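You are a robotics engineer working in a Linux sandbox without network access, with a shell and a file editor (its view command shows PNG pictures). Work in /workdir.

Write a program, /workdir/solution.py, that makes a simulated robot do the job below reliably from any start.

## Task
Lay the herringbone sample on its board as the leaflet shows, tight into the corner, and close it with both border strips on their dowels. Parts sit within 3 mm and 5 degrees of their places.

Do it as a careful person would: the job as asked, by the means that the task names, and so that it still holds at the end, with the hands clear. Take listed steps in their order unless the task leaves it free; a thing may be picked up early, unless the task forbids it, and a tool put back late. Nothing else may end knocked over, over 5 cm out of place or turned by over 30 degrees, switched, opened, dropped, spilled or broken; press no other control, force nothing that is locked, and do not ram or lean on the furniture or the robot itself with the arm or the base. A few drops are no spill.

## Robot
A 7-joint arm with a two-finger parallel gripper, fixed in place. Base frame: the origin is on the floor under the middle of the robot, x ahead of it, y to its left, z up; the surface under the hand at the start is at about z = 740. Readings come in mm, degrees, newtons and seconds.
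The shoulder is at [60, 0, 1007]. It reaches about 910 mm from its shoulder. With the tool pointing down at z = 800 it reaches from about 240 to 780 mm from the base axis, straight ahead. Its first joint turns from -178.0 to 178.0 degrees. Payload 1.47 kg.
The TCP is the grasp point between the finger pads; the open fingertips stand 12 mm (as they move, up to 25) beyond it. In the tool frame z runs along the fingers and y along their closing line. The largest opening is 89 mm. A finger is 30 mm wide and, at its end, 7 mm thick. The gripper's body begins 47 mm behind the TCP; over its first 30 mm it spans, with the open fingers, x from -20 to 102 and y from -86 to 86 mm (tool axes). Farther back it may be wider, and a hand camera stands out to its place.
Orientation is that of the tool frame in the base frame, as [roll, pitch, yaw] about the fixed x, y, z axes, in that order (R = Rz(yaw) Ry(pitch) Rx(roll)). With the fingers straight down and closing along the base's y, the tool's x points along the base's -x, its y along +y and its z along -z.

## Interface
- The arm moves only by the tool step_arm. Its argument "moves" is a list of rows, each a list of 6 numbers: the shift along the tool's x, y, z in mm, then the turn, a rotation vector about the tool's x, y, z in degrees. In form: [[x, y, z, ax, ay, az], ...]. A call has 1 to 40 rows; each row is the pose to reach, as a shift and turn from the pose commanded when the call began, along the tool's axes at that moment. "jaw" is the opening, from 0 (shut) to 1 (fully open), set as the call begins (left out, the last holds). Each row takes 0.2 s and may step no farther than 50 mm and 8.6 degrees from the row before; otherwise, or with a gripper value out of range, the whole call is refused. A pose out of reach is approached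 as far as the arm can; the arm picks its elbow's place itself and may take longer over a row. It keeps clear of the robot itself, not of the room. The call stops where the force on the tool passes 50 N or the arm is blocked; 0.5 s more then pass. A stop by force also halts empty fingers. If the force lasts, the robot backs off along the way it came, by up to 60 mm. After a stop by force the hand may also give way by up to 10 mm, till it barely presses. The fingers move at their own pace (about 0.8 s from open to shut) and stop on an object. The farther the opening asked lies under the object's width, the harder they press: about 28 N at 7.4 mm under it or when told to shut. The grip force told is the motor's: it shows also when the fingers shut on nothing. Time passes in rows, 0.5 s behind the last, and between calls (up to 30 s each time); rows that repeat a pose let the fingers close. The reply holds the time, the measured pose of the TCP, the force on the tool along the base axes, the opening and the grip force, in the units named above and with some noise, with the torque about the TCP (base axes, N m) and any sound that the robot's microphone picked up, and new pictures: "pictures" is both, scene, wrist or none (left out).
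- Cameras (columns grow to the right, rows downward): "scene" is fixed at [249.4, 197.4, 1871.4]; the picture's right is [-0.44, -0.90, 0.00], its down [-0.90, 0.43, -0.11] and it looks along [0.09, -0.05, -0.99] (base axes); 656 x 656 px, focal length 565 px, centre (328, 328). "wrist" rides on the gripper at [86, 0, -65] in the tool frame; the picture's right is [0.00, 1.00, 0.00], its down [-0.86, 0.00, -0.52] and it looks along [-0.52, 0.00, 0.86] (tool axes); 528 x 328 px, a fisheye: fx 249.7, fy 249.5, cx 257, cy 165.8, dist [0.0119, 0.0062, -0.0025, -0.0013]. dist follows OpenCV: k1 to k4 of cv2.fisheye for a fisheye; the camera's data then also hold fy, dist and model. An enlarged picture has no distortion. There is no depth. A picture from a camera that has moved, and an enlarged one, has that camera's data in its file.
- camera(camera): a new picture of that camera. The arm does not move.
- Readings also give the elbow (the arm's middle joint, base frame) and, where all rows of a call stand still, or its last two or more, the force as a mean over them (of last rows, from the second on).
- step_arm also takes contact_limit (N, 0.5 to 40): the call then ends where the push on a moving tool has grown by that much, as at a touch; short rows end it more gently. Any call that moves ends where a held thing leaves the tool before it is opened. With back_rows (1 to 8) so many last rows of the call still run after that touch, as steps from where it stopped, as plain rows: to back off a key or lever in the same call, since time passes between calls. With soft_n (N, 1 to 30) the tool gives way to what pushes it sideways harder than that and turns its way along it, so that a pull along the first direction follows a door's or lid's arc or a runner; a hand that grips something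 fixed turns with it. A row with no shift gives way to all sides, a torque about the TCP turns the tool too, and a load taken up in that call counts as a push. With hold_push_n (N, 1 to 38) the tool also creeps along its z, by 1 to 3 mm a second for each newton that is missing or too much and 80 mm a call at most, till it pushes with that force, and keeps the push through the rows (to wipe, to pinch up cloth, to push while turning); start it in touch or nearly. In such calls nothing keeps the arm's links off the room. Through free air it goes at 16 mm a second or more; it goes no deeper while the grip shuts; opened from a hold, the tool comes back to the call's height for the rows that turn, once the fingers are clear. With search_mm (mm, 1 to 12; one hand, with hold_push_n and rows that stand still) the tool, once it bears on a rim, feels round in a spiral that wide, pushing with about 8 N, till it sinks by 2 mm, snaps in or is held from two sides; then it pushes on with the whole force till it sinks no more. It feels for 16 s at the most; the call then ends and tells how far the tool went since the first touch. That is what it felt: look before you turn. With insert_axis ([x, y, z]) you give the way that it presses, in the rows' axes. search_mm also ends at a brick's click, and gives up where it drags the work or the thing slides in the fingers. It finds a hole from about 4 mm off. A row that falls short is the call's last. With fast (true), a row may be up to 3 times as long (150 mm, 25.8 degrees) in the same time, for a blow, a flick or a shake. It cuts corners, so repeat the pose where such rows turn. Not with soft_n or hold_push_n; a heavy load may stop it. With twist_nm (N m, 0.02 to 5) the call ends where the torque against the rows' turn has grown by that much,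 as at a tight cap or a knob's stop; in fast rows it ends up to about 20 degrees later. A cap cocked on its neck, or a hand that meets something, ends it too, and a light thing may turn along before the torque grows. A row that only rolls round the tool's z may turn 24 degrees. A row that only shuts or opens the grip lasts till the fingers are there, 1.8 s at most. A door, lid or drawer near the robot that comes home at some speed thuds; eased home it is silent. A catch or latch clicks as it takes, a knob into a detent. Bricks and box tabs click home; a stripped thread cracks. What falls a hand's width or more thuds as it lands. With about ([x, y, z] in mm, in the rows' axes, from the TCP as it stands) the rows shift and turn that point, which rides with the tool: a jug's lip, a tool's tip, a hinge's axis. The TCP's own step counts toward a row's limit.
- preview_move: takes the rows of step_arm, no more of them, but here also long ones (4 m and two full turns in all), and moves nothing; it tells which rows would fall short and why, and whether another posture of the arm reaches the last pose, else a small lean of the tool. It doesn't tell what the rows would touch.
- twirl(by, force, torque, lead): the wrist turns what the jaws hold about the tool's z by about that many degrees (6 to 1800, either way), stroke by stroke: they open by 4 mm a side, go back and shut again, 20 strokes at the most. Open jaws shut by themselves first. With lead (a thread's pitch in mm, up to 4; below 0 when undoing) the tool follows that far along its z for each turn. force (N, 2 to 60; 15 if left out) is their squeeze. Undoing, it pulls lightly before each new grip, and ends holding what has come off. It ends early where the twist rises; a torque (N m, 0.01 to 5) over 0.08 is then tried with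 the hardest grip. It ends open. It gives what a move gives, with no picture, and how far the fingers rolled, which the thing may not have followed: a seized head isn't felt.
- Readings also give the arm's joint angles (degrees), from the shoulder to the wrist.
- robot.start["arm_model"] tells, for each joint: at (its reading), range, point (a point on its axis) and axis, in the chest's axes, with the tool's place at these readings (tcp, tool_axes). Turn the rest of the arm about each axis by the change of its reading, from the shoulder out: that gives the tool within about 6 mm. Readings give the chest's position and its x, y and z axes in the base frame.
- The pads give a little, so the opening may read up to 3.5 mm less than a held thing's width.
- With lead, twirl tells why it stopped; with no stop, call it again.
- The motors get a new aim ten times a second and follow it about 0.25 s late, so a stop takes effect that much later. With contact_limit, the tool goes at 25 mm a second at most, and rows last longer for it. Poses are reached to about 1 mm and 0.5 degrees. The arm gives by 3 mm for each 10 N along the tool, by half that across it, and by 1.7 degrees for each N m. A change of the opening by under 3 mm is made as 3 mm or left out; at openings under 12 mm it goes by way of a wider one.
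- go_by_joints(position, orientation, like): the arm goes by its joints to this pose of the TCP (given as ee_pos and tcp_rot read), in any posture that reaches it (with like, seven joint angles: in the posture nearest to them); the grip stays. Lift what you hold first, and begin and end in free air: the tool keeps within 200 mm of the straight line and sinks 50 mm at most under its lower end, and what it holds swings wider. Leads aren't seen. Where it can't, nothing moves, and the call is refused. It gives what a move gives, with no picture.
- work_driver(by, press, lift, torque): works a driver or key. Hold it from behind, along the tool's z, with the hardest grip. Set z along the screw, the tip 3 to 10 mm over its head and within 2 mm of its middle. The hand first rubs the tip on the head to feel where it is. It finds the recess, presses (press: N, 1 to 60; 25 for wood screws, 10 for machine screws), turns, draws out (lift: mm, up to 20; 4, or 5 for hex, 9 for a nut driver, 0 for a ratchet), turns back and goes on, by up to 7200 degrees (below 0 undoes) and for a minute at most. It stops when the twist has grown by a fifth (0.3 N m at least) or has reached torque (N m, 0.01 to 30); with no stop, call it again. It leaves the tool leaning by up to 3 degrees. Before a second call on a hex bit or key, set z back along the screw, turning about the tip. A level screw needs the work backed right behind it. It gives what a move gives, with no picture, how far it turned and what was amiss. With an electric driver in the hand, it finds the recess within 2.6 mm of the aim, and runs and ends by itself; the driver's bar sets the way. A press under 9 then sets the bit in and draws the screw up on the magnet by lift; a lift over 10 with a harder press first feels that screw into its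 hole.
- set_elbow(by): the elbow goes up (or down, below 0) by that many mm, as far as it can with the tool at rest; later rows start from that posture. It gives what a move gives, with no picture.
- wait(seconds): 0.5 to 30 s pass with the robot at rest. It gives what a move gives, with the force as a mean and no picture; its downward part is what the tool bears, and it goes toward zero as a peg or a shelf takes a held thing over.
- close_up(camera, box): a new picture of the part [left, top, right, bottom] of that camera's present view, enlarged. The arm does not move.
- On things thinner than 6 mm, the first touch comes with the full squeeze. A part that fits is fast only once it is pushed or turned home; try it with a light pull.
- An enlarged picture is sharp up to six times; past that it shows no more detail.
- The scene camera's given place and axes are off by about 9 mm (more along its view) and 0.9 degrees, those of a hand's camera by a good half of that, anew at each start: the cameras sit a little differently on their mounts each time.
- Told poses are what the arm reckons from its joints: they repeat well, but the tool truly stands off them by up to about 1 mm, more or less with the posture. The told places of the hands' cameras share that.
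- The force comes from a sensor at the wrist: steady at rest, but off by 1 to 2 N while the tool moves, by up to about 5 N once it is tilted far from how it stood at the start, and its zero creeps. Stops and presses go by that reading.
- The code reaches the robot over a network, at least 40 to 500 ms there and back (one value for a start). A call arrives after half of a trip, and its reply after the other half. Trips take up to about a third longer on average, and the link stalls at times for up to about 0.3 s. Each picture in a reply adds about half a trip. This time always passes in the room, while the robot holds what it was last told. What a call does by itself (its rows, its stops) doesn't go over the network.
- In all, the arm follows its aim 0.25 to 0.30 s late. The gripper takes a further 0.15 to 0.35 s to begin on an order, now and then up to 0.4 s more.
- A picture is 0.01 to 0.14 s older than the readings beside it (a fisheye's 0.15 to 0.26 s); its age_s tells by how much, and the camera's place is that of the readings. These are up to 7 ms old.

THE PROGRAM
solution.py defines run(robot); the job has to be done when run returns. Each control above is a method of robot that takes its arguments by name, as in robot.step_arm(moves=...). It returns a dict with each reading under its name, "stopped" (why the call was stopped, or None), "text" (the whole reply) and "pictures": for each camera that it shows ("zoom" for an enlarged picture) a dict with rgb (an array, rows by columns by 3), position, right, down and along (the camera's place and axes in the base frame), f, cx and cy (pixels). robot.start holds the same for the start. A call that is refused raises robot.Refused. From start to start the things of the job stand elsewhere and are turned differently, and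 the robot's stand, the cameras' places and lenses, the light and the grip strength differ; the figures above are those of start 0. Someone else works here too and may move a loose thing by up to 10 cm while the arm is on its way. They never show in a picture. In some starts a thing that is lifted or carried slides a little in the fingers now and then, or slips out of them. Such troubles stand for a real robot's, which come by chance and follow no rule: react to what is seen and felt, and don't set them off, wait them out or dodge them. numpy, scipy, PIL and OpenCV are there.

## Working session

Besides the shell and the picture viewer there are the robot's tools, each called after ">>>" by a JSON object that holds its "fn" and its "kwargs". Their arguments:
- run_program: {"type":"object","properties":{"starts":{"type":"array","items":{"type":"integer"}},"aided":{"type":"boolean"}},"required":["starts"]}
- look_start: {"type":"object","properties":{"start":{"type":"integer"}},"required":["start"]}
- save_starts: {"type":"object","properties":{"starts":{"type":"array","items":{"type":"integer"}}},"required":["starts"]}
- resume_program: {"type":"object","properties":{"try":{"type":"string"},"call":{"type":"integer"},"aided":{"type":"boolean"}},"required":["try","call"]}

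Start 0 reads:
time: 0.0
ee_pos: [453.6, 281.2, 990.7]
tcp_rot: [-179.9, 0.0, 180.0]
force: [0.0, 0.0, 0.0]
ft_torque: [0.0, 0.0, 0.0]
gripper_width: 88.9
grip_force: 0.1
joint angles: [25.8, 1.9, 9.9, 110.8, -0.4, 67.4, -144.1]
elbow: [111.0, 35.1, 1298.0]
chest position: [-0.0, -0.0, 1006.9]
chest axes: [[1.0, 0.0, 0.0], [0.0, 1.0, 0.0], [0.0, 0.0, 1.0]]
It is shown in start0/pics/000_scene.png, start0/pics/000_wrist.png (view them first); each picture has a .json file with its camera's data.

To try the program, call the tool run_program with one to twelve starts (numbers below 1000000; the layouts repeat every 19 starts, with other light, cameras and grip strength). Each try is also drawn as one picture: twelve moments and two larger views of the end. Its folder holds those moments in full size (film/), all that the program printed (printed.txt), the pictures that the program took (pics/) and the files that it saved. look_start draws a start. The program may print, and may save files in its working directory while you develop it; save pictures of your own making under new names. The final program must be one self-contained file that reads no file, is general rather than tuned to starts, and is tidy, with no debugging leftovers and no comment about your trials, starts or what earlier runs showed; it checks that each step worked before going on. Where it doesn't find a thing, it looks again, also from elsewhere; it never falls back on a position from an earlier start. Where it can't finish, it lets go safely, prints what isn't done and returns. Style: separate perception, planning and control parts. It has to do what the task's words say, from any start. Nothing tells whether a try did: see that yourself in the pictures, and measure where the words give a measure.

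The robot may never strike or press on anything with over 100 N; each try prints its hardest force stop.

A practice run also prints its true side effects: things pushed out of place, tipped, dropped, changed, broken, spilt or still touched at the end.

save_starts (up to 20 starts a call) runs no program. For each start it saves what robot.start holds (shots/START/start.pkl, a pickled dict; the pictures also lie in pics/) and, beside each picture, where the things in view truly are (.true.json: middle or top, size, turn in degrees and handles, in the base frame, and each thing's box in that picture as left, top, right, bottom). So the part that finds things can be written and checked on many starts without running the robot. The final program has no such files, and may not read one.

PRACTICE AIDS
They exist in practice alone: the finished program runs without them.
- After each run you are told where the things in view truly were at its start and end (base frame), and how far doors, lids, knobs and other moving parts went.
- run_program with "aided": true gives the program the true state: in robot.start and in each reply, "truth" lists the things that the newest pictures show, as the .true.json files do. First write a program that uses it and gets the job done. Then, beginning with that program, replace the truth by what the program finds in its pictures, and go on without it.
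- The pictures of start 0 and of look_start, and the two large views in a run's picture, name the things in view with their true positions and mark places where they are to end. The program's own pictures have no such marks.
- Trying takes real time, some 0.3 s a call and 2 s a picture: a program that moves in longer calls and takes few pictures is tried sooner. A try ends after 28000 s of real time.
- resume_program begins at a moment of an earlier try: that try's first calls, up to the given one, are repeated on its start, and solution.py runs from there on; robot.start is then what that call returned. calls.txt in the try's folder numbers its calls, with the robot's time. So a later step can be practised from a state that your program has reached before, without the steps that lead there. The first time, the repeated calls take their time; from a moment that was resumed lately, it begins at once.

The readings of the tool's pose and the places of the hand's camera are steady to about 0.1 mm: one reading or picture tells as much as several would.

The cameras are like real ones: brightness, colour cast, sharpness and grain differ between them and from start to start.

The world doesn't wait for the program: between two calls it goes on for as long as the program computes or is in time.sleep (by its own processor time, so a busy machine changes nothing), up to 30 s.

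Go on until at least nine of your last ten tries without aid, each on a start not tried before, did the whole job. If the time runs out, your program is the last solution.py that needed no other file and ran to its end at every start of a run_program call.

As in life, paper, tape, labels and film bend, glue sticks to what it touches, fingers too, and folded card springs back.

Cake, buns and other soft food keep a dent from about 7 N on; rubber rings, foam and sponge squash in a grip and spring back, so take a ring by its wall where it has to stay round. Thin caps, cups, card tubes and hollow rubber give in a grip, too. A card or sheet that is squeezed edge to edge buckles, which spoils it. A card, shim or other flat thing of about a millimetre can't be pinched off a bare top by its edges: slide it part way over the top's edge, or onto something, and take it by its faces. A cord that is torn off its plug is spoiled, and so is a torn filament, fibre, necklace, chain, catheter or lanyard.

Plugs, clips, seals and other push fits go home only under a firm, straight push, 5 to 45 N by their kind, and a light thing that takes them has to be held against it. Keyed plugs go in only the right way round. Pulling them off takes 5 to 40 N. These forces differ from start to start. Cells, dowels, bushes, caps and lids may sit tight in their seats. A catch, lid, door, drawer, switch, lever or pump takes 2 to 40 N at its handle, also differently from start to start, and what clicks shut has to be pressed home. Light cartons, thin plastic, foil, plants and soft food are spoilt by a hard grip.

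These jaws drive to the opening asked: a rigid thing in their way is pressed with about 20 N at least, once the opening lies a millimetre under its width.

```bash
cd /workdir; ls -laR . | head -50; cat start0/pics/*.json; nproc; free -g; python3 -c "import cv2, numpy, scipy; print(cv2.__version__, numpy.__version__, scipy.__version__)"
```

```text
.:
total 16
drwxr-xr-x  4 agent agent 4096 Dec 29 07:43 .
drwxr-xr-x 22 root  root  4096 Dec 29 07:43 ..
drwxr-xr-x  2 agent agent 4096 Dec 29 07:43 pics
drwxr-xr-x  3 agent agent 4096 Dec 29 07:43 start0

./pics:
total 8
drwxr-xr-x 2 agent agent 4096 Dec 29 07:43 .
drwxr-xr-x 4 agent agent 4096 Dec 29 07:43 ..

./start0:
total 12
drwxr-xr-x 3 agent agent 4096 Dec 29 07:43 .
drwxr-xr-x 4 agent agent 4096 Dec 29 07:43 ..
drwxr-xr-x 2 agent agent 4096 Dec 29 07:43 pics

./start0/pics:
total 876
drwxr-xr-x 2 agent agent   4096 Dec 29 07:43 .
drwxr-xr-x 3 agent agent   4096 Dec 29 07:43 ..
-rw-r--r-- 1 agent agent    197 Jan  1  1970 000_scene.json
-rw-r--r-- 1 agent agent 653870 Jan  1  1970 000_scene.png
-rw-r--r-- 1 agent agent    271 Jan  1  1970 000_wrist.json
-rw-r--r-- 1 agent agent 222136 Jan  1  1970 000_wrist.png
{"position": [249.4, 197.4, 1871.4], "right": [-0.4356, -0.9001, 0.0], "down": [-0.8951, 0.4332, -0.1055], "along": [0.0949, -0.0459, -0.9944], "f": 564.6, "cx": 328.0, "cy": 328.0, "age_s": 0.026}{"position": [367.5, 281.7, 1056.1], "right": [0.0013, 1.0, -0.0003], "down": [0.8567, -0.001, 0.5159], "along": [0.5159, -0.0009, -0.8567], "f": 249.7, "cx": 257.0, "cy": 165.8, "fy": 249.5, "dist": [0.0119, 0.0062, -0.0025, -0.0013], "model": "fisheye", "age_s": 0.184}2
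               total        used        free      shared  buff/cache   available
Mem:               3           0           3           0           0           3
Swap:              0           0           0
4.12.0 2.3.5 1.16.1
```

View /workdir/start0/pics/000_scene.png

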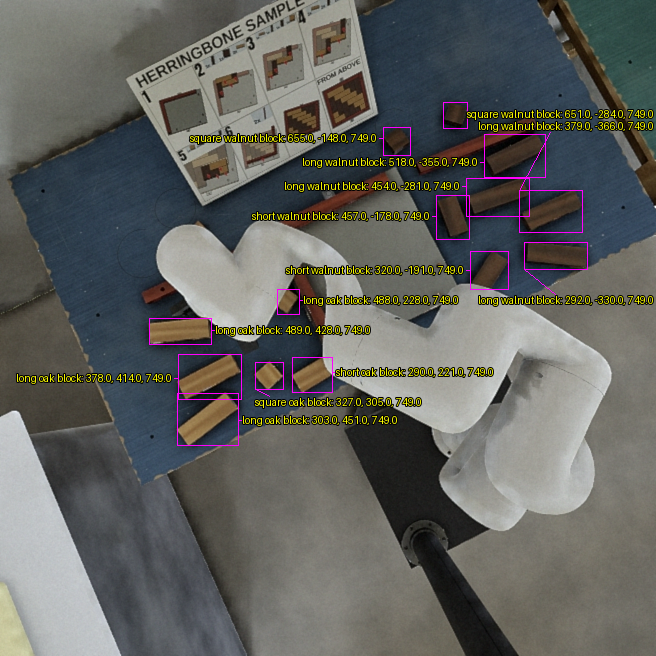

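View /workdir/start0/pics/000_wrist.png

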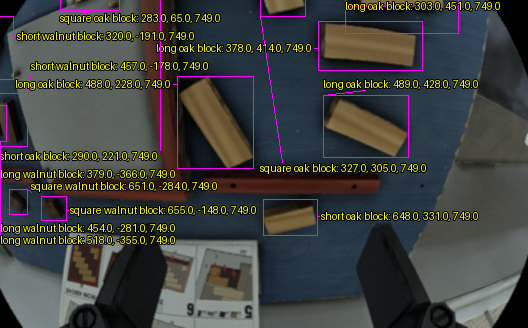

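>>> {"fn": "save_starts", "kwargs": {"starts": [0,1,2,3,4,5,6,7,8,9,10,11,12,13,14,15,16,17,18]}}

```text
shots/0: start.pkl, pics/000_scene.true.json, pics/000_wrist.true.json
shots/1: start.pkl, pics/000_scene.true.json, pics/000_wrist.true.json
shots/2: start.pkl, pics/000_scene.true.json, pics/000_wrist.true.json
shots/3: start.pkl, pics/000_scene.true.json, pics/000_wrist.true.json
shots/4: start.pkl, pics/000_scene.true.json, pics/000_wrist.true.json
shots/5: start.pkl, pics/000_scene.true.json, pics/000_wrist.true.json
shots/6: start.pkl, pics/000_scene.true.json, pics/000_wrist.true.json
shots/7: start.pkl, pics/000_scene.true.json, pics/000_wrist.true.json
shots/8: start.pkl, pics/000_scene.true.json, pics/000_wrist.true.json
shots/9: start.pkl, pics/000_scene.true.json, pics/000_wrist.true.json
shots/10: start.pkl, pics/000_scene.true.json, pics/000_wrist.true.json
shots/11: start.pkl, pics/000_scene.true.json, pics/000_wrist.true.json
shots/12: start.pkl, pics/000_scene.true.json, pics/000_wrist.true.json
shots/13: start.pkl, pics/000_scene.true.json, pics/000_wrist.true.json
shots/14: start.pkl, pics/000_scene.true.json, pics/000_wrist.true.json
shots/15: start.pkl, pics/000_scene.true.json, pics/000_wrist.true.json
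shots/16: start.pkl, pics/000_scene.true.json, pics/000_wrist.true.json
shots/17: start.pkl, pics/000_scene.true.json, pics/000_wrist.true.json
shots/18: start.pkl, pics/000_scene.true.json, pics/000_wrist.true.json
```

```bash
cd /workdir; ls -R shots/0; cat shots/0/pics/000_scene.true.json; echo; python3 -c "
import pickle
d=pickle.load(open('shots/0/start.pkl','rb'))
for k,v in d.items():
    if k=='pictures':
        for c,p in v.items(): print(c,{a:(b if a!='rgb' else b.shape) for a,b in p.items()})
    else: print(k,repr(v))
"
```

```text
shots/0:
pics
start.pkl

shots/0/pics:
000_scene.json
000_scene.png
000_scene.true.json
000_wrist.json
000_wrist.png
000_wrist.true.json
{"time_s": 0.0, "things": [{"name": "long oak block", "centre": [303.0, 451.0, 749.0], "size": [120.0, 40.0, 19.0], "yaw": -78.0, "tilt": 0, "foot_top_z": [740.0, 759.0], "box": [177, 393, 238, 445]}, {"name": "square walnut block", "centre": [655.0, -148.0, 749.0], "size": [40.0, 40.0, 19.0], "yaw": -81.0, "tilt": 0, "foot_top_z": [740.0, 759.0], "box": [383, 127, 410, 155]}, {"name": "long walnut block", "centre": [292.0, -330.0, 749.0], "size": [120.0, 40.0, 19.0], "yaw": 58.0, "tilt": 0, "foot_top_z": [740.0, 759.0], "box": [524, 242, 587, 269]}, {"name": "long oak block", "centre": [378.0, 414.0, 749.0], "size": [120.0, 40.0, 19.0], "yaw": -88.0, "tilt": 0, "foot_top_z": [740.0, 759.0], "box": [178, 354, 241, 399]}, {"name": "square oak block", "centre": [283.0, 65.0, 749.0], "size": [40.0, 40.0, 19.0], "yaw": -174.0, "tilt": 0, "foot_top_z": [740.0, 759.0]}, {"name": "short walnut block", "centre": [457.0, -178.0, 749.0], "size": [80.0, 40.0, 19.0], "yaw": -8.0, "tilt": 0, "foot_top_z": [740.0, 759.0], "box": [436, 195, 469, 239]}, {"name": "long walnut block", "centre": [379.0, -366.0, 749.0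], "size": [120.0, 40.0, 19.0], "yaw": -91.0, "tilt": 0, "foot_top_z": [740.0, 759.0], "box": [519, 190, 582, 232]}, {"name": "long oak block", "centre": [489.0, 428.0, 749.0], "size": [120.0, 40.0, 19.0], "yaw": -110.0, "tilt": 0, "foot_top_z": [740.0, 759.0], "box": [149, 318, 211, 344]}, {"name": "short oak block", "centre": [290.0, 221.0, 749.0], "size": [80.0, 40.0, 19.0], "yaw": 95.0, "tilt": 0, "foot_top_z": [740.0, 759.0], "box": [292, 357, 332, 392]}, {"name": "long walnut block", "centre": [454.0, -281.0, 749.0], "size": [120.0, 40.0, 19.0], "yaw": 83.0, "tilt": 0, "foot_top_z": [740.0, 759.0], "box": [466, 178, 529, 216]}, {"name": "long walnut block", "centre": [518.0, -355.0, 749.0], "size": [120.0, 40.0, 19.0], "yaw": -89.0, "tilt": 0, "foot_top_z": [740.0, 759.0], "box": [484, 134, 545, 177]}, {"name": "long oak block", "centre": [488.0, 228.0, 749.0], "size": [120.0, 40.0, 19.0], "yaw": -152.0, "tilt": 0, "foot_top_z": [740.0, 759.0], "box": [277, 289, 299, 314]}, {"name": "short walnut block", "centre": [320.0, -191.0, 749.0], "size": [80.0, 40.0, 19.0], "yaw": -59.0, "tilt": 0, "foot_top_z": [740.0, 759.0], "box": [470, 251, 508, 289]}, {"name": "short oak block", "centre": [648.0, 331.0, 749.0], "size": [80.0, 40.0, 19.0], "yaw": 108.0, "tilt": 0, "foot_top_z": [740.0, 759.0]}, {"name": "square walnut block", "centre": [651.0, -284.0, 749.0], "size": [40.0, 40.0, 19.0], "yaw": 137.0, "tilt": 0, "foot_top_z": [740.0, 759.0], "box": [443, 102, 467, 128]}, {"name": "square oak block", "centre": [327.0, 305.0, 749.0], "size": [40.0, 40.0, 19.0], "yaw": 16.0, "tilt": 0, "foot_top_z": [740.0, 759.0], "box": [255, 362, 283, 389]}]}
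stopped None
text 'time: 0.0\nee_pos: [453.6, 281.2, 990.7]\ntcp_rot: [-179.9, 0.0, 180.0]\nforce: [0.0, 0.0, 0.0]\nft_torque: [0.0, 0.0, 0.0]\ngripper_width: 88.9\ngrip_force: 0.1\njoint angles: [25.8, 1.9, 9.9, 110.8, -0.4, 67.4, -144.1]\nelbow: [111.0, 35.1, 1298.0]\nchest position: [-0.0, -0.0, 1006.9]\nchest axes: [[1.0, 0.0, 0.0], [0.0, 1.0, 0.0], [0.0, 0.0, 1.0]]'
time 0.0
ee_pos [453.6, 281.2, 990.7]
tcp_rot [-179.9, 0.0, 180.0]
force [0.0, 0.0, 0.0]
ft_torque [0.0, 0.0, 0.0]
gripper_width 88.9
grip_force 0.1
joint angles [25.8, 1.9, 9.9, 110.8, -0.4, 67.4, -144.1]
elbow [111.0, 35.1, 1298.0]
chest position [-0.0, -0.0, 1006.9]
chest axes [[1.0, 0.0, 0.0], [0.0, 1.0, 0.0], [0.0, 0.0, 1.0]]
scene {'position': array([ 249.4,  197.4, 1871.4]), 'right': array([-0.4356, -0.9001,  0.    ]), 'down': array([-0.8951,  0.4332, -0.1055]), 'along': array([ 0.0949, -0.0459, -0.9944]), 'f': 564.6, 'cx': 328.0, 'cy': 328.0, 'age_s': 0.026, 'rgb': (656, 656, 3)}
wrist {'position': array([ 367.5,  281.7, 1056.1]), 'right': array([ 1.3e-03,  1.0e+00, -3.0e-04]), 'down': array([ 0.8567, -0.001 ,  0.5159]), 'along': array([ 0.5159, -0.0009, -0.8567]), 'f': 249.7, 'cx': 257.0, 'cy': 165.8, 'fy': 249.5, 'dist': array([ 0.0119,  0.0062, -0.0025, -0.0013]), 'model': 'fisheye', 'age_s': 0.184, 'rgb': (328, 528, 3)}
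arm_model {'at': [25.8, 1.88, 9.92, 110.83, -0.43, 67.36, -144.07], 'range': [[-175.0, 175.0], [-116.0, 118.0], [-175.0, 175.0], [-3.0, 181.0], [-175.0, 175.0], [-95.0, 178.0], [-175.0, 175.0]], 'point': [[60.0, 0.0, 0.0], [60.0, 0.0, 0.0], [68.7, 4.2, 292.8], [111.3, 34.8, 291.1], [391.9, 237.0, 230.5], [391.9, 237.0, 230.5], [453.5, 281.4, 133.5]], 'axis': [[0.0, 0.0, 1.0], [-0.4352, 0.9003, 0.0], [0.0296, 0.0143, 0.9995], [-0.5838, 0.8119, 0.0057], [0.7478, 0.5404, -0.3857], [-0.5862, 0.8102, -0.0013], [0.0001, -0.0016, -1.0]], 'slides': [False, False, False, False, False, False, False], 'tcp': [453.5, 281.2, -16.3], 'tool_axes': [[-1.0, 0.0007, -0.0001], [0.0007, 1.0, -0.0016], [0.0001, -0.0016, -1.0]]}
```

```bash
cd /workdir; mkdir -p v; python3 -c "
import cv2,numpy as np
ims=[cv2.imread(f'shots/{i}/pics/000_scene.png') for i in range(19)]
print([i.shape for i in ims])
for k in range(0,19,6):
    l=ims[k:k+6]
    while len(l)<6: l.append(np.zeros_like(ims[0]))
    l=[cv2.resize(x,(656,656)) for x in l]
    cv2.imwrite(f'v/m{k//6}.png',np.vstack([np.hstack(l[:3]),np.hstack(l[3:])]))
"
```

```text
[(656, 656, 3), (656, 656, 3), (656, 656, 3), (656, 656, 3), (656, 656, 3), (656, 656, 3), (656, 656, 3), (656, 656, 3), (656, 656, 3), (656, 656, 3), (656, 656, 3), (656, 656, 3), (656, 656, 3), (656, 656, 3), (656, 656, 3), (656, 656, 3), (656, 656, 3), (656, 656, 3), (656, 656, 3)]
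```

View /workdir/v/m0.png

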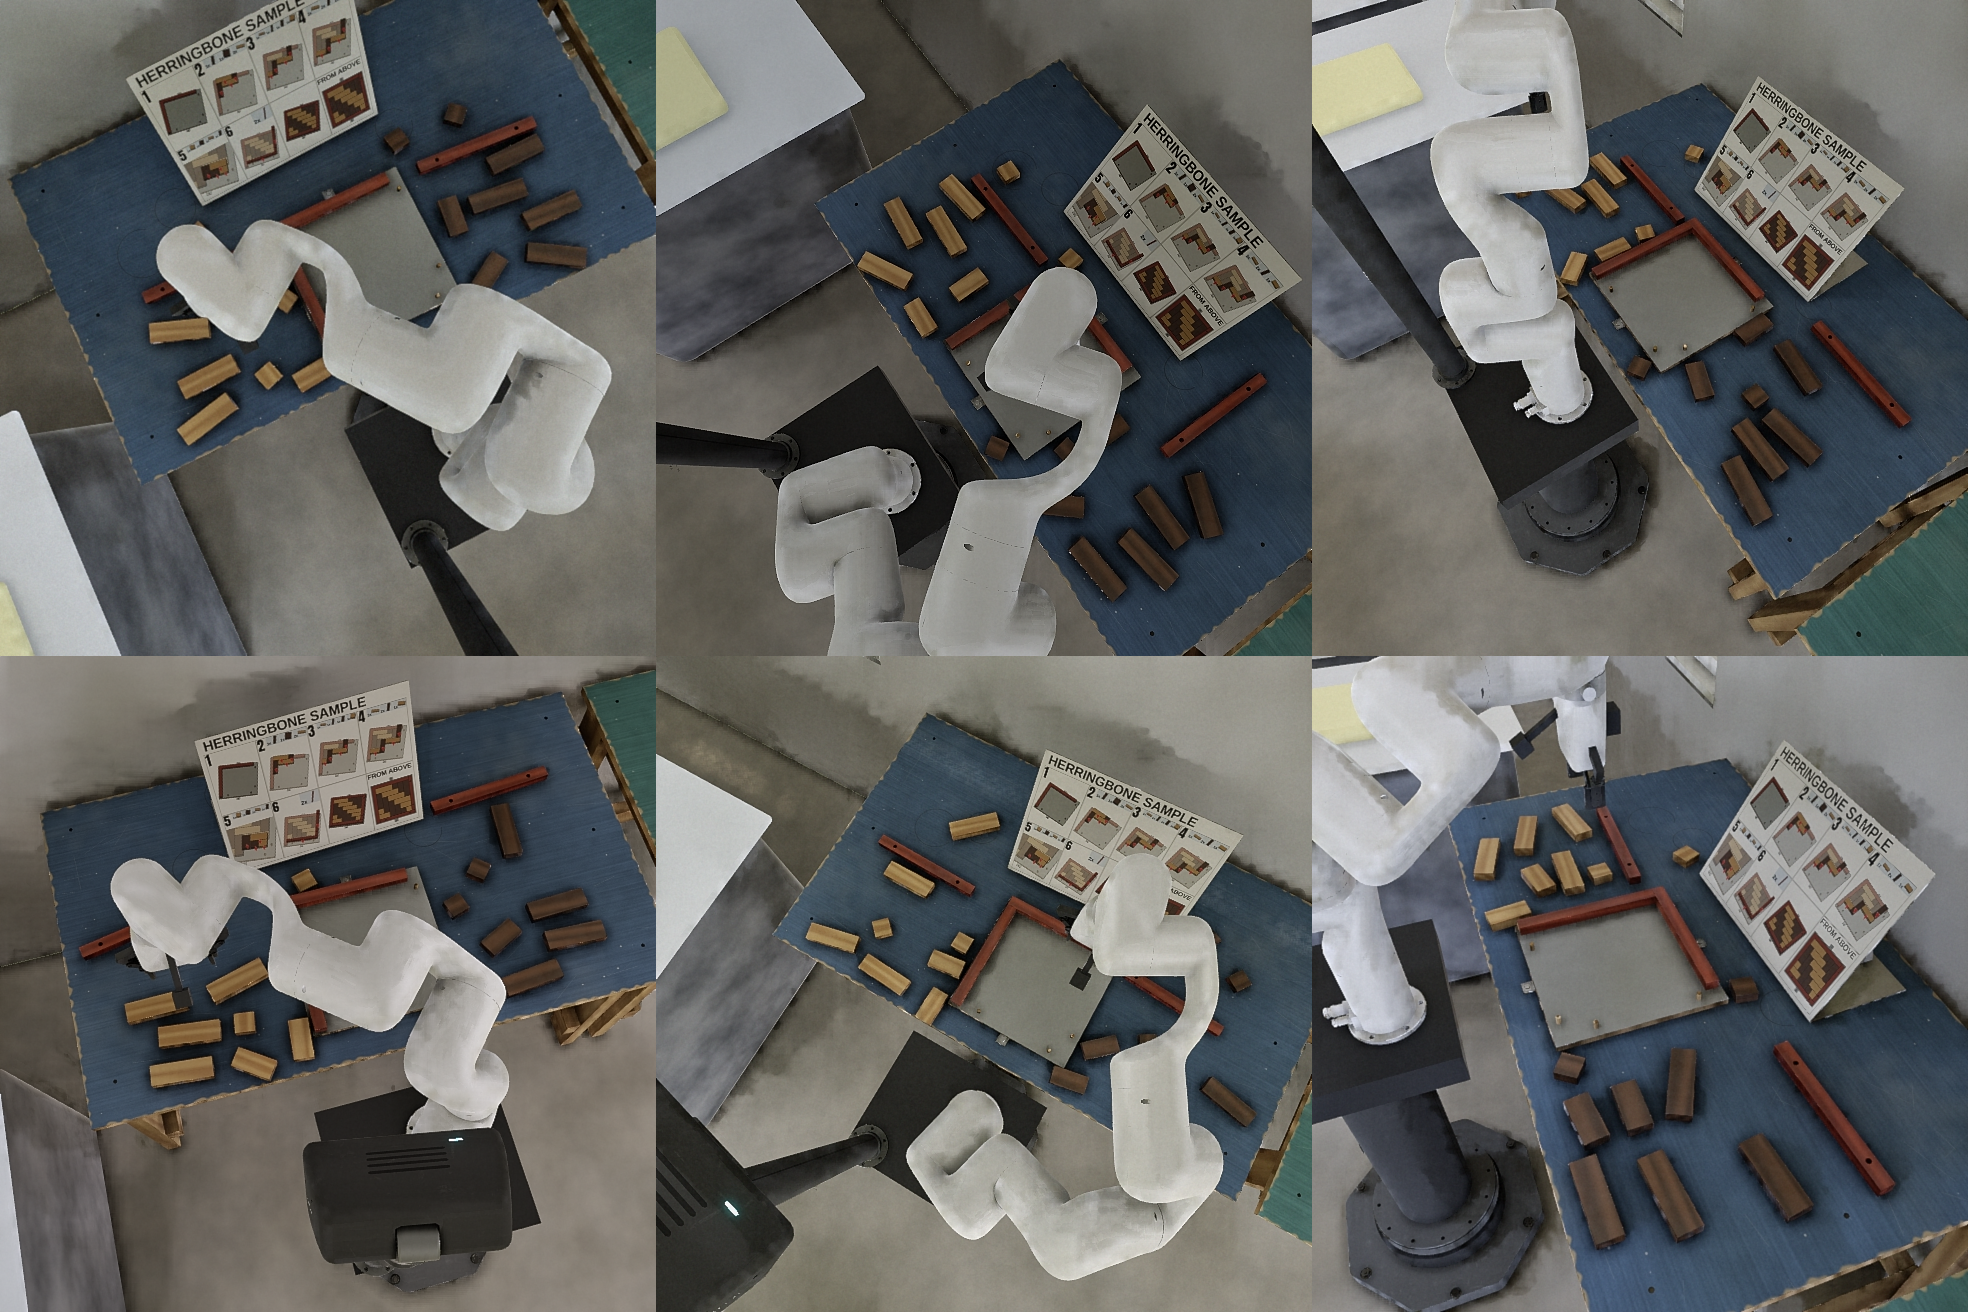

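View /workdir/v/m1.png

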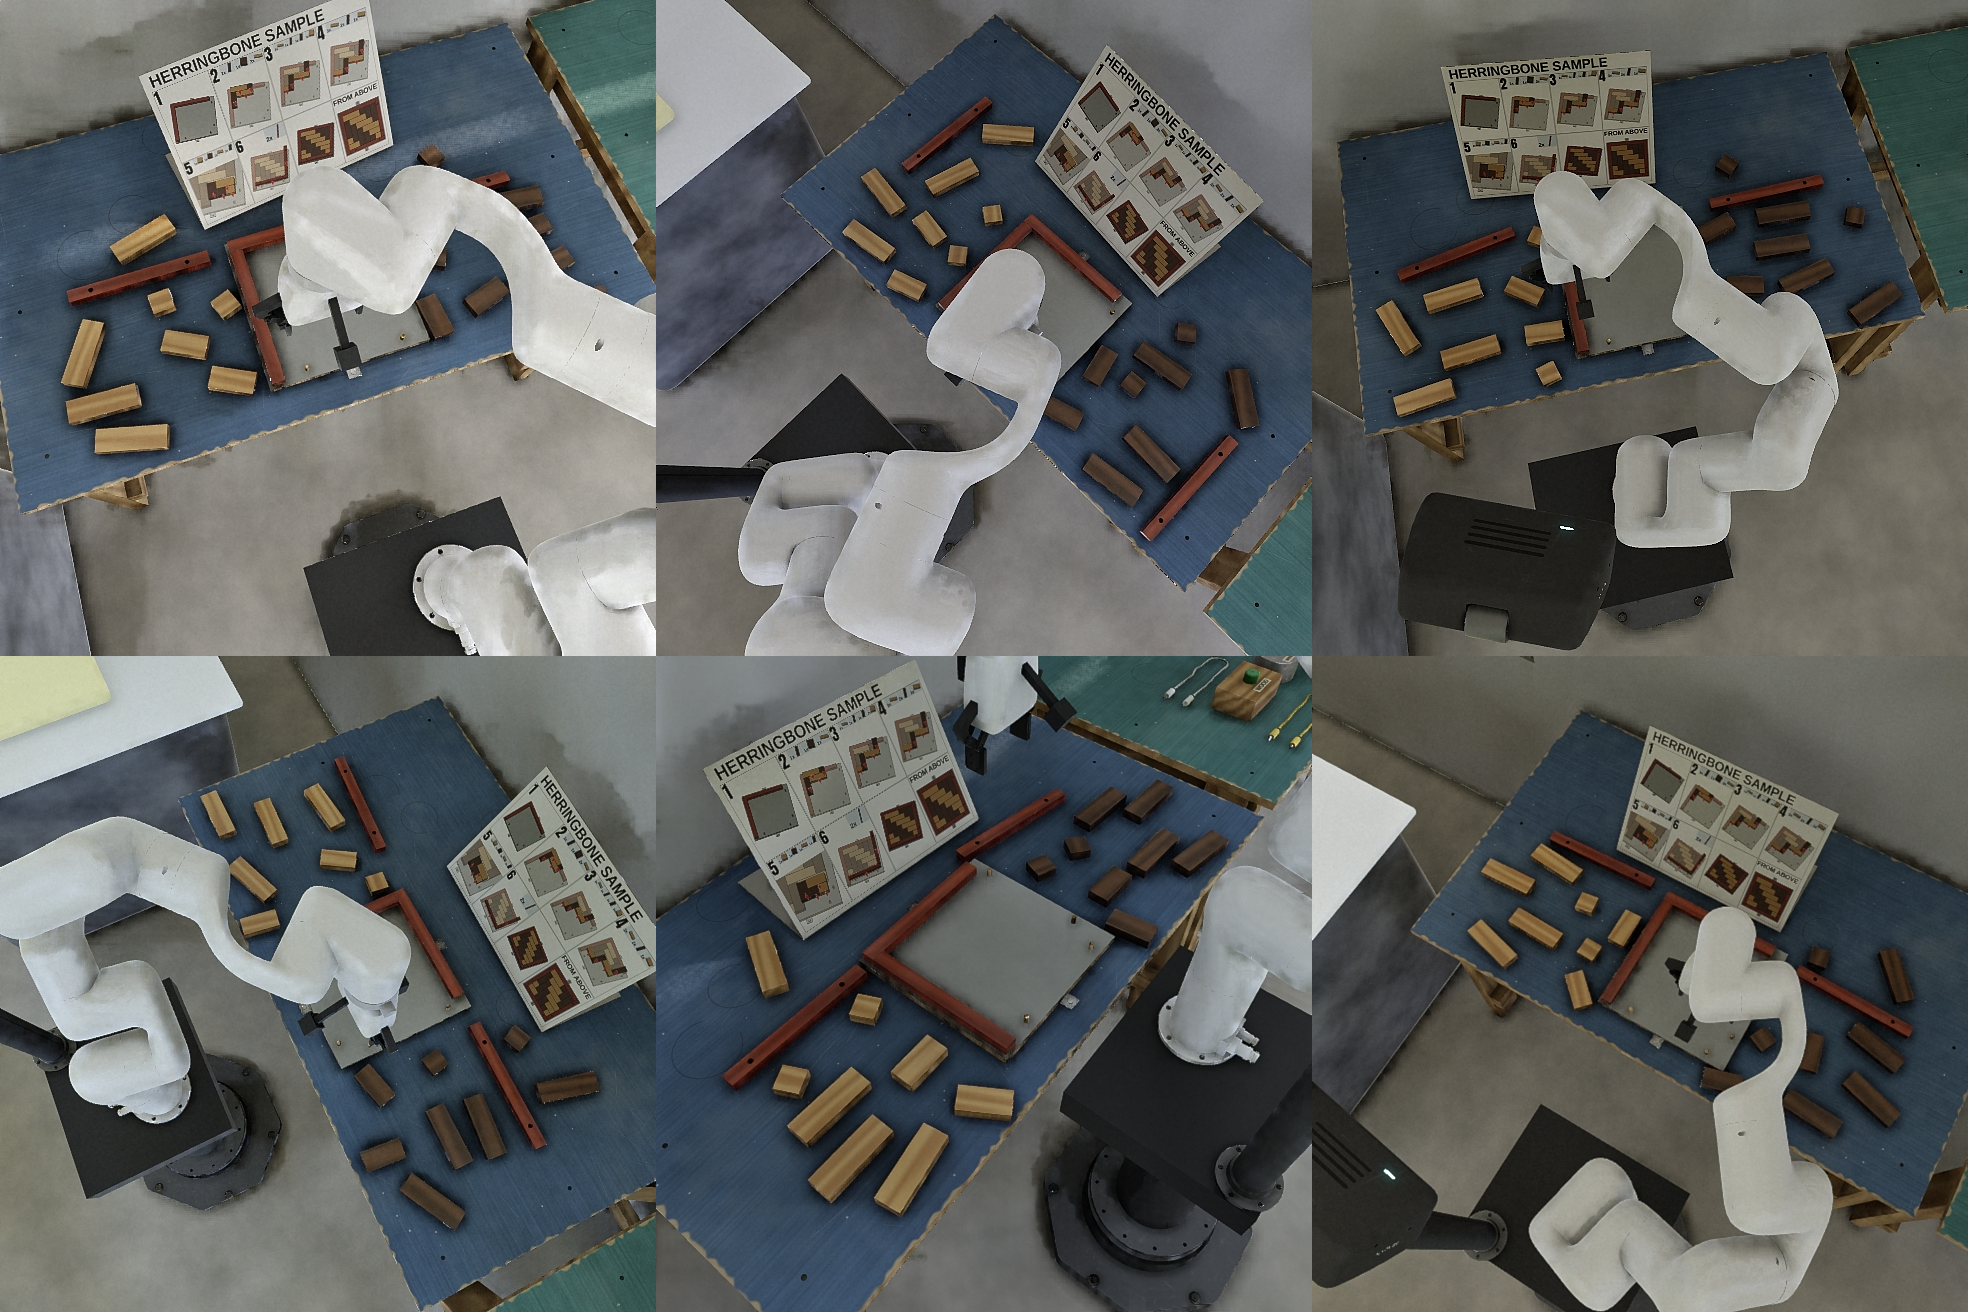

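View /workdir/v/m2.png

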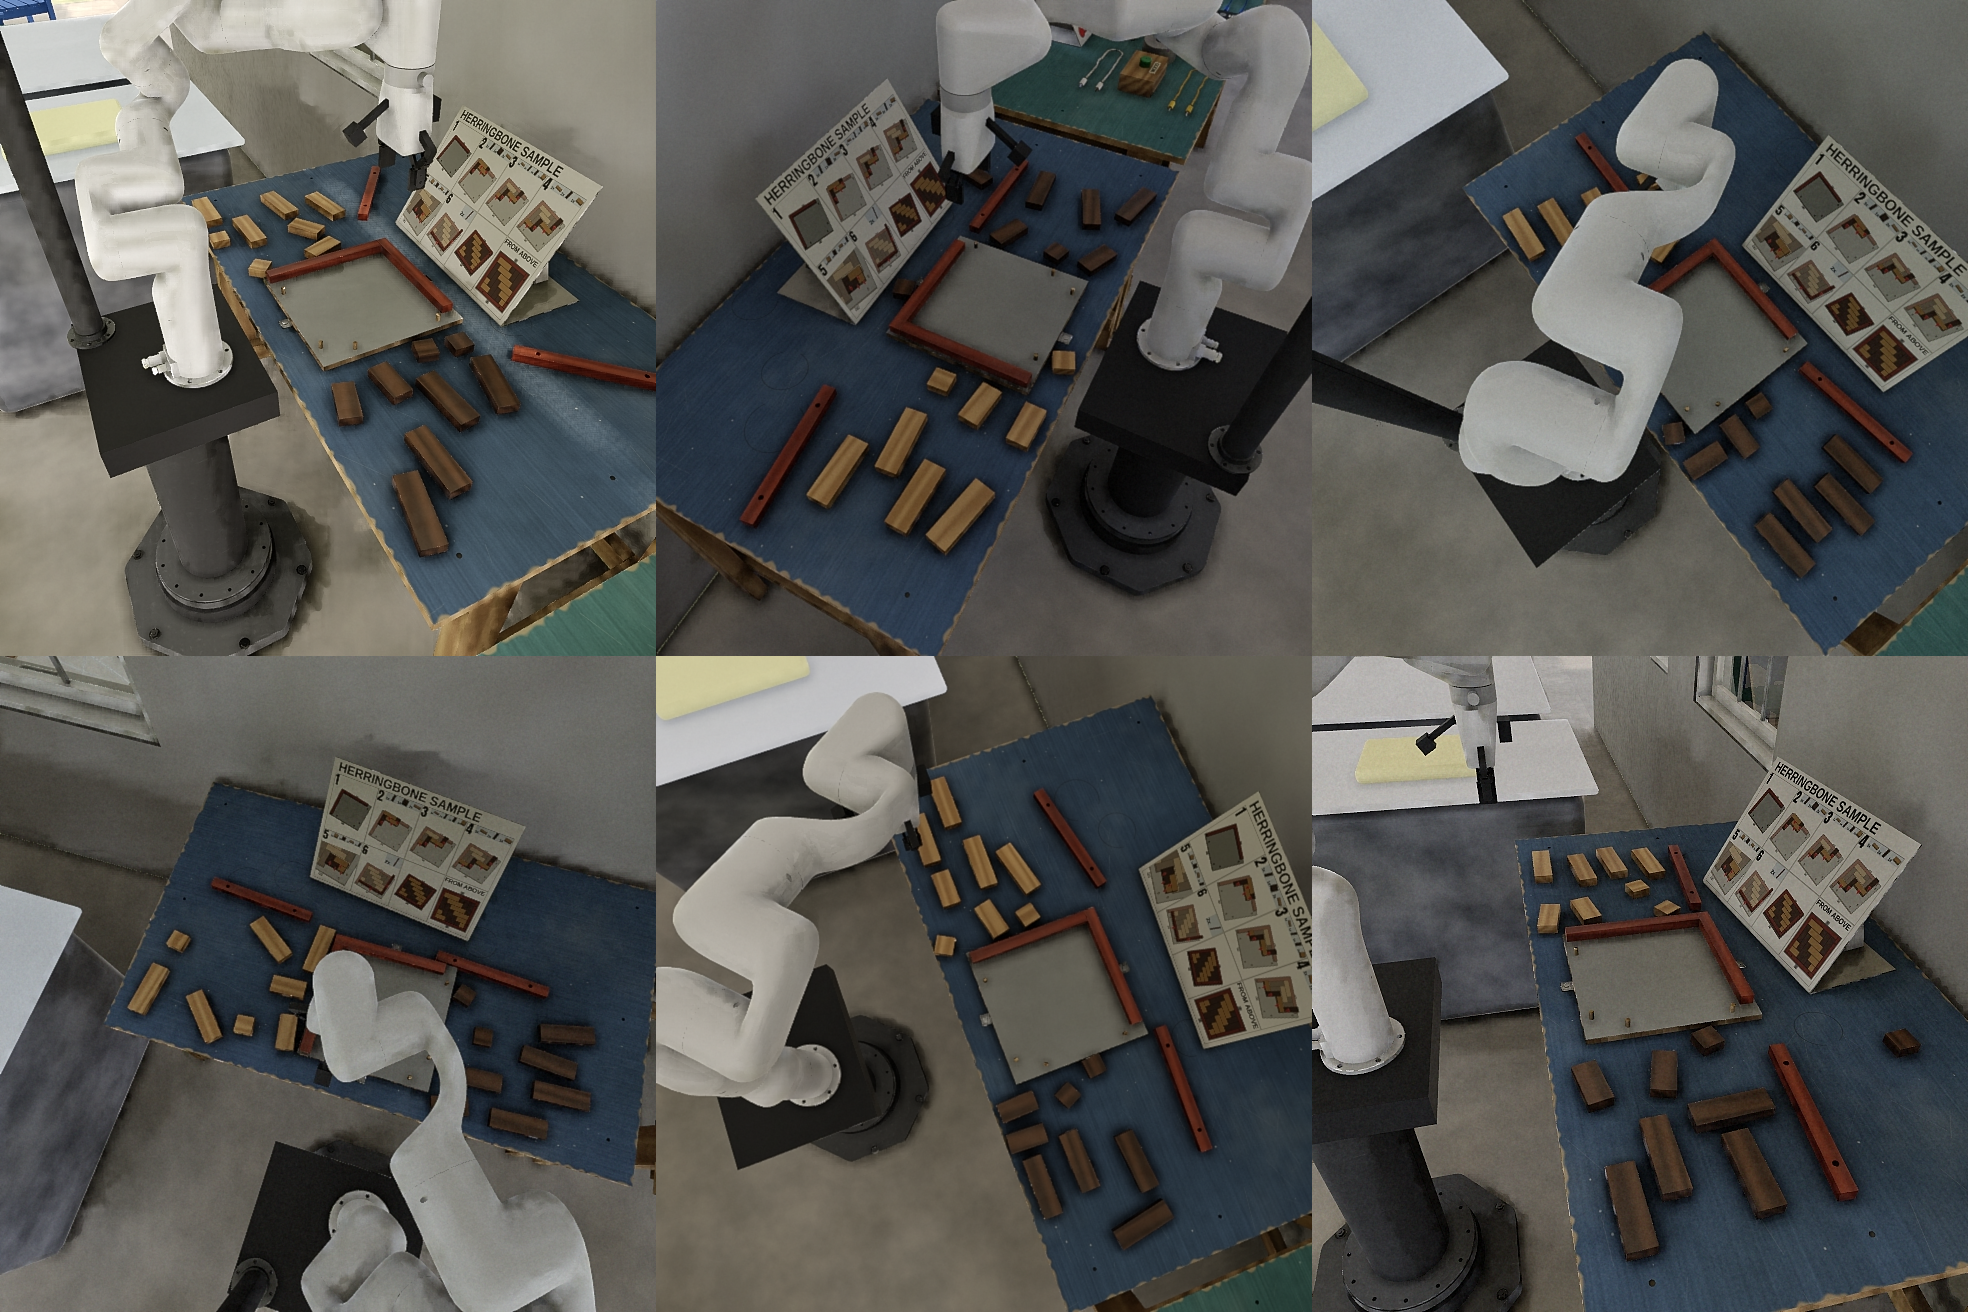

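```bash
cd /workdir; python3 - <<'E'
import pickle,json,numpy as np
for i in range(19):
    d=pickle.load(open(f'shots/{i}/start.pkl','rb'))
    s=d['pictures']['scene'];w=d['pictures']['wrist']
    t=json.load(open(f'shots/{i}/pics/000_scene.true.json'))['things']
    t2=json.load(open(f'shots/{i}/pics/000_wrist.true.json'))['things']
    from scipy.spatial.transform import Rotation as Ro
    R=Ro.from_euler('xyz',d['tcp_rot'],degrees=True).as_matrix()
    print(i,d['ee_pos'],d['tcp_rot'],d['joint angles'],d['chest position'],s['position'],s['f'],w['f'],np.round(R.T@(w['position']-d['ee_pos']),1),np.round(R.T@w['along'],3),len(t),len(t2),set(x['name'] for x in t)-{a+' '+b+' block' for a in('long','short','square') for b in('oak','walnut')}, set(tuple(x['foot_top_z']) for x in t), set(tuple(x['size']) for x in t))
E
```

```text
0 [453.6, 281.2, 990.7] [-179.9, 0.0, 180.0] [25.8, 1.9, 9.9, 110.8, -0.4, 67.4, -144.1] [-0.0, -0.0, 1006.9] [ 249.4  197.4 1871.4] 564.6 249.7 [ 86.1   0.4 -65.4] [-0.516  0.001  0.857] 16 16 set() {(740.0, 759.0)} {(80.0, 40.0, 19.0), (40.0, 40.0, 19.0), (120.0, 40.0, 19.0)}
1 [397.0, -0.9, 1049.0] [180.0, 0.0, -180.0] [74.4, -53.0, -48.4, 126.7, -36.7, 93.8, -142.6] [0.1, -0.1, 1007.0] [ 232.  -108.6 1866.9] 539.8 249.7 [ 86.3   0.4 -65.1] [-0.517  0.001  0.856] 16 16 set() {(740.0, 759.0)} {(80.0, 40.0, 19.0), (40.0, 40.0, 19.0), (120.0, 40.0, 19.0)}
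2 [269.1, 439.5, 1083.9] [-180.0, 0.0, 180.0] [64.4, 1.6, 0.1, 95.9, 0.0, 82.5, -115.4] [-0.1, 0.1, 1006.9] [ -31.9 -446.8 1716.5] 518.9 249.7 [ 86.1  -0.5 -65.3] [-0.517  0.001  0.856] 16 16 set() {(740.0, 759.0)} {(80.0, 40.0, 19.0), (40.0, 40.0, 19.0), (120.0, 40.0, 19.0)}
3 [391.5, 362.9, 1066.6] [-180.0, 0.0, -180.0] [47.5, 2.4, 0.1, 97.7, 0.0, 79.9, -132.4] [0.1, 0.0, 1007.1] [-103.   235.4 2249. ] 792.5 249.7 [ 86.3   0.4 -65.4] [-0.517  0.001  0.856] 16 16 set() {(740.0, 759.0)} {(80.0, 40.0, 19.0), (40.0, 40.0, 19.0), (120.0, 40.0, 19.0)}
4 [434.1, -39.9, 1051.1] [180.0, 0.0, 180.0] [75.0, -48.8, -55.0, 120.2, -38.1, 92.4, -150.2] [-0.3, 0.1, 1007.1] [ 114.4   -8.4 1923.9] 516.3 249.7 [ 85.9  -0.1 -65.2] [-0.516 -0.001  0.856] 16 16 set() {(740.0, 759.0)} {(80.0, 40.0, 19.0), (40.0, 40.0, 19.0), (120.0, 40.0, 19.0)}
5 [452.4, 97.9, 1035.0] [180.0, 0.0, 180.0] [94.7, -40.5, -60.7, 118.4, -34.7, 85.3, -135.6] [0.0, -0.1, 1006.9] [ 221.9 -814.8 1588. ] 663.1 249.7 [ 86.3  -0.7 -65.3] [-0.517  0.     0.856] 16 16 set() {(740.0, 759.0)} {(80.0, 40.0, 19.0), (40.0, 40.0, 19.0), (120.0, 40.0, 19.0)}
6 [454.5, 89.2, 1054.8] [179.9, 0.0, 179.9] [93.3, -39.6, -59.3, 115.5, -33.2, 87.7, -137.6] [-0.1, 0.0, 1006.8] [ 167.2  195.1 1822.6] 627.9 249.7 [ 86.   -0.3 -65.1] [-0.517  0.001  0.856] 16 16 set() {(740.0, 759.0)} {(80.0, 40.0, 19.0), (40.0, 40.0, 19.0), (120.0, 40.0, 19.0)}
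7 [390.9, -26.4, 1068.0] [180.0, 0.0, 180.0] [51.5, -40.7, -39.1, 125.8, -24.3, 88.1, -159.2] [-0.1, -0.1, 1006.8] [ 232.6 -140.2 1908.2] 559.8 249.7 [ 85.5   0.3 -64.6] [-0.517  0.     0.856] 16 16 set() {(740.0, 759.0)} {(80.0, 40.0, 19.0), (40.0, 40.0, 19.0), (120.0, 40.0, 19.0)}
8 [389.2, 42.7, 1080.0] [180.0, 0.0, -180.0] [76.2, -47.7, -43.9, 122.9, -31.0, 94.7, -139.5] [0.1, -0.0, 1006.9] [-114.4   44.3 2211.6] 722.6 249.7 [ 86.7  -0.1 -65. ] [-0.518  0.     0.855] 16 16 set() {(740.0, 759.0)} {(80.0, 40.0, 19.0), (40.0, 40.0, 19.0), (120.0, 40.0, 19.0)}
9 [454.2, -90.8, 1005.7] [180.0, 0.0, -179.9] [-98.5, -47.6, 63.8, 121.8, 41.7, 85.4, 131.4] [-0.0, 0.0, 1007.1] [ 291.4 -282.3 1880.5] 566.3 249.7 [ 86.7  -0.3 -65. ] [-0.517  0.     0.856] 16 16 set() {(740.0, 759.0)} {(80.0, 40.0, 19.0), (40.0, 40.0, 19.0), (120.0, 40.0, 19.0)}
10 [453.0, -0.2, 1070.7] [180.0, 0.0, -180.0] [80.5, -42.1, -56.4, 114.7, -34.0, 91.6, -148.7] [0.0, 0.1, 1007.0] [ -16.   645.2 1622.4] 689.2 249.7 [ 85.9   0.3 -65.2] [-0.516 -0.001  0.856] 16 16 set() {(740.0, 759.0)} {(80.0, 40.0, 19.0), (40.0, 40.0, 19.0), (120.0, 40.0, 19.0)}
11 [421.8, -1.3, 1049.1] [-179.9, 0.0, -179.9] [76.5, -48.5, -52.1, 123.1, -36.4, 91.4, -145.0] [0.2, -0.0, 1007.1] [  31.4 -103.3 2167. ] 710.1 249.7 [ 86.8   0.3 -65.4] [-0.517 -0.     0.856] 16 16 set() {(740.0, 759.0)} {(80.0, 40.0, 19.0), (40.0, 40.0, 19.0), (120.0, 40.0, 19.0)}
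12 [462.9, -2.7, 1027.4] [180.0, 0.0, -180.0] [84.0, 61.3, -119.5, 117.4, 50.7, 99.3, 135.6] [-0.0, -0.1, 1006.9] [ -47.  -783.6 1475.1] 576.7 249.7 [ 86.5   0.2 -65.4] [-0.517 -0.     0.856] 16 16 set() {(740.0, 759.0)} {(80.0, 40.0, 19.0), (40.0, 40.0, 19.0), (120.0, 40.0, 19.0)}
13 [459.6, 55.4, 1028.9] [-180.0, 0.0, -180.0] [90.9, -43.9, -61.4, 119.2, -37.6, 86.4, -139.3] [0.1, 0.1, 1006.9] [  56.9  777.  1687.4] 619.1 249.7 [ 86.7  -0.4 -65. ] [-0.517  0.001  0.856] 16 16 set() {(740.0, 759.0)} {(80.0, 40.0, 19.0), (40.0, 40.0, 19.0), (120.0, 40.0, 19.0)}
14 [442.2, 199.3, 1029.4] [180.0, 0.0, -180.0] [49.0, -9.8, -19.8, 116.5, -3.5, 72.8, -149.5] [0.1, -0.0, 1007.0] [ 103.5 -142.6 1891.7] 566.3 249.7 [ 86.5   0.5 -65. ] [-0.517 -0.     0.856] 16 16 set() {(740.0, 759.0)} {(80.0, 40.0, 19.0), (40.0, 40.0, 19.0), (120.0, 40.0, 19.0)}
15 [367.1, 136.3, 1028.5] [-180.0, 0.0, 180.0] [63.0, -33.5, -30.7, 132.6, -16.8, 77.6, -139.6] [0.0, 0.2, 1007.0] [ 169.5   93.6 1869.4] 511.8 249.7 [ 86.3  -0.5 -64.9] [-0.516 -0.001  0.856] 16 16 set() {(740.0, 759.0)} {(80.0, 40.0, 19.0), (40.0, 40.0, 19.0), (120.0, 40.0, 19.0)}
16 [418.9, 331.5, 1013.1] [-180.0, 0.0, 180.0] [40.3, 2.1, 2.5, 106.9, -0.1, 71.0, -137.2] [-0.1, 0.2, 1006.9] [ 374.7 -147.1 1907.8] 549.0 249.7 [ 86.6   0.3 -65.3] [-0.517 -0.001  0.856] 16 16 set() {(740.0, 759.0)} {(80.0, 40.0, 19.0), (40.0, 40.0, 19.0), (120.0, 40.0, 19.0)}
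17 [299.3, 369.5, 1001.3] [180.0, 0.0, -180.0] [56.3, -6.8, 0.8, 118.7, 0.1, 68.1, -123.0] [0.1, -0.2, 1006.9] [ 337.5 -762.9 1437.1] 613.4 249.7 [ 86.6  -0.5 -65.3] [-0.516  0.     0.856] 16 16 set() {(740.0, 759.0)} {(80.0, 40.0, 19.0), (40.0, 40.0, 19.0), (120.0, 40.0, 19.0)}
18 [338.4, 165.1, 1082.2] [-179.9, -0.1, 180.0] [52.8, -31.4, -16.2, 125.5, -8.4, 85.1, -140.4] [0.0, -0.1, 1007.2] [  53.1   58.3 1907.5] 622.7 249.7 [ 85.9   0.1 -65.4] [-0.517  0.002  0.856] 16 16 set() {(740.0, 759.0)} {(80.0, 40.0, 19.0), (40.0, 40.0, 19.0), (120.0, 40.0, 19.0)}
```

```bash
cd /workdir; cat > solution.py <<'E'
import numpy as np, pickle
from scipy.spatial.transform import Rotation as Ro

def run(robot):
    st = robot.start
    P = np.array(st['ee_pos']); R = Ro.from_euler('xyz', st['tcp_rot'], degrees=True).as_matrix()
    def go(p, Rn, **kw):
        nonlocal P, R
        d = R.T @ (np.array(p) - P); rv = Ro.from_matrix(R.T @ Rn).as_rotvec(degrees=True)
        n = int(max(np.linalg.norm(d) / 45, np.linalg.norm(rv) / 8, 1)) + 1
        rows = [list(map(float, np.r_[d, rv] * (i + 1) / n)) for i in range(n)]
        rows += [rows[-1]] * 2
        r = robot.step_arm(moves=rows, **kw)
        P, R = np.array(p, float), Rn
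        print(r['text'])
        return r
    def down(yaw, pitch=0):
        return Ro.from_euler('z', yaw, degrees=True).as_matrix() @ Ro.from_euler('y', pitch, degrees=True).as_matrix() @ np.diag([-1., 1, -1])
    out = {}
    r = go([430, 0, 1000], down(0), pictures='both'); out['a'] = r
    r = go([520, 0, 1000], down(0, -20), pictures='wrist'); out['b'] = r
    for i, box in enumerate([[130, 60, 400, 328], [260, 60, 400, 200], [130, 60, 270, 200], [130, 180, 270, 320], [260, 180, 400, 320]]):
        out['z%d' % i] = robot.close_up(camera='wrist', box=box)
        print(out['z%d' % i]['text'])
    r = go([430, 0, 1000], down(0, 25), pictures='wrist'); out['c'] = r
    out['cz'] = robot.close_up(camera='wrist', box=[100, 0, 428, 328])
    print({k: v for k, v in out['cz']['pictures']['zoom'].items() if k != 'rgb'}, out['cz']['pictures']['zoom']['rgb'].shape)
    r = go([430, 0, 1000], down(0), pictures='wrist', jaw=0); out['d'] = r
    pickle.dump(out, open('explore.pkl', 'wb'))
E
```

```text
(no output)
```

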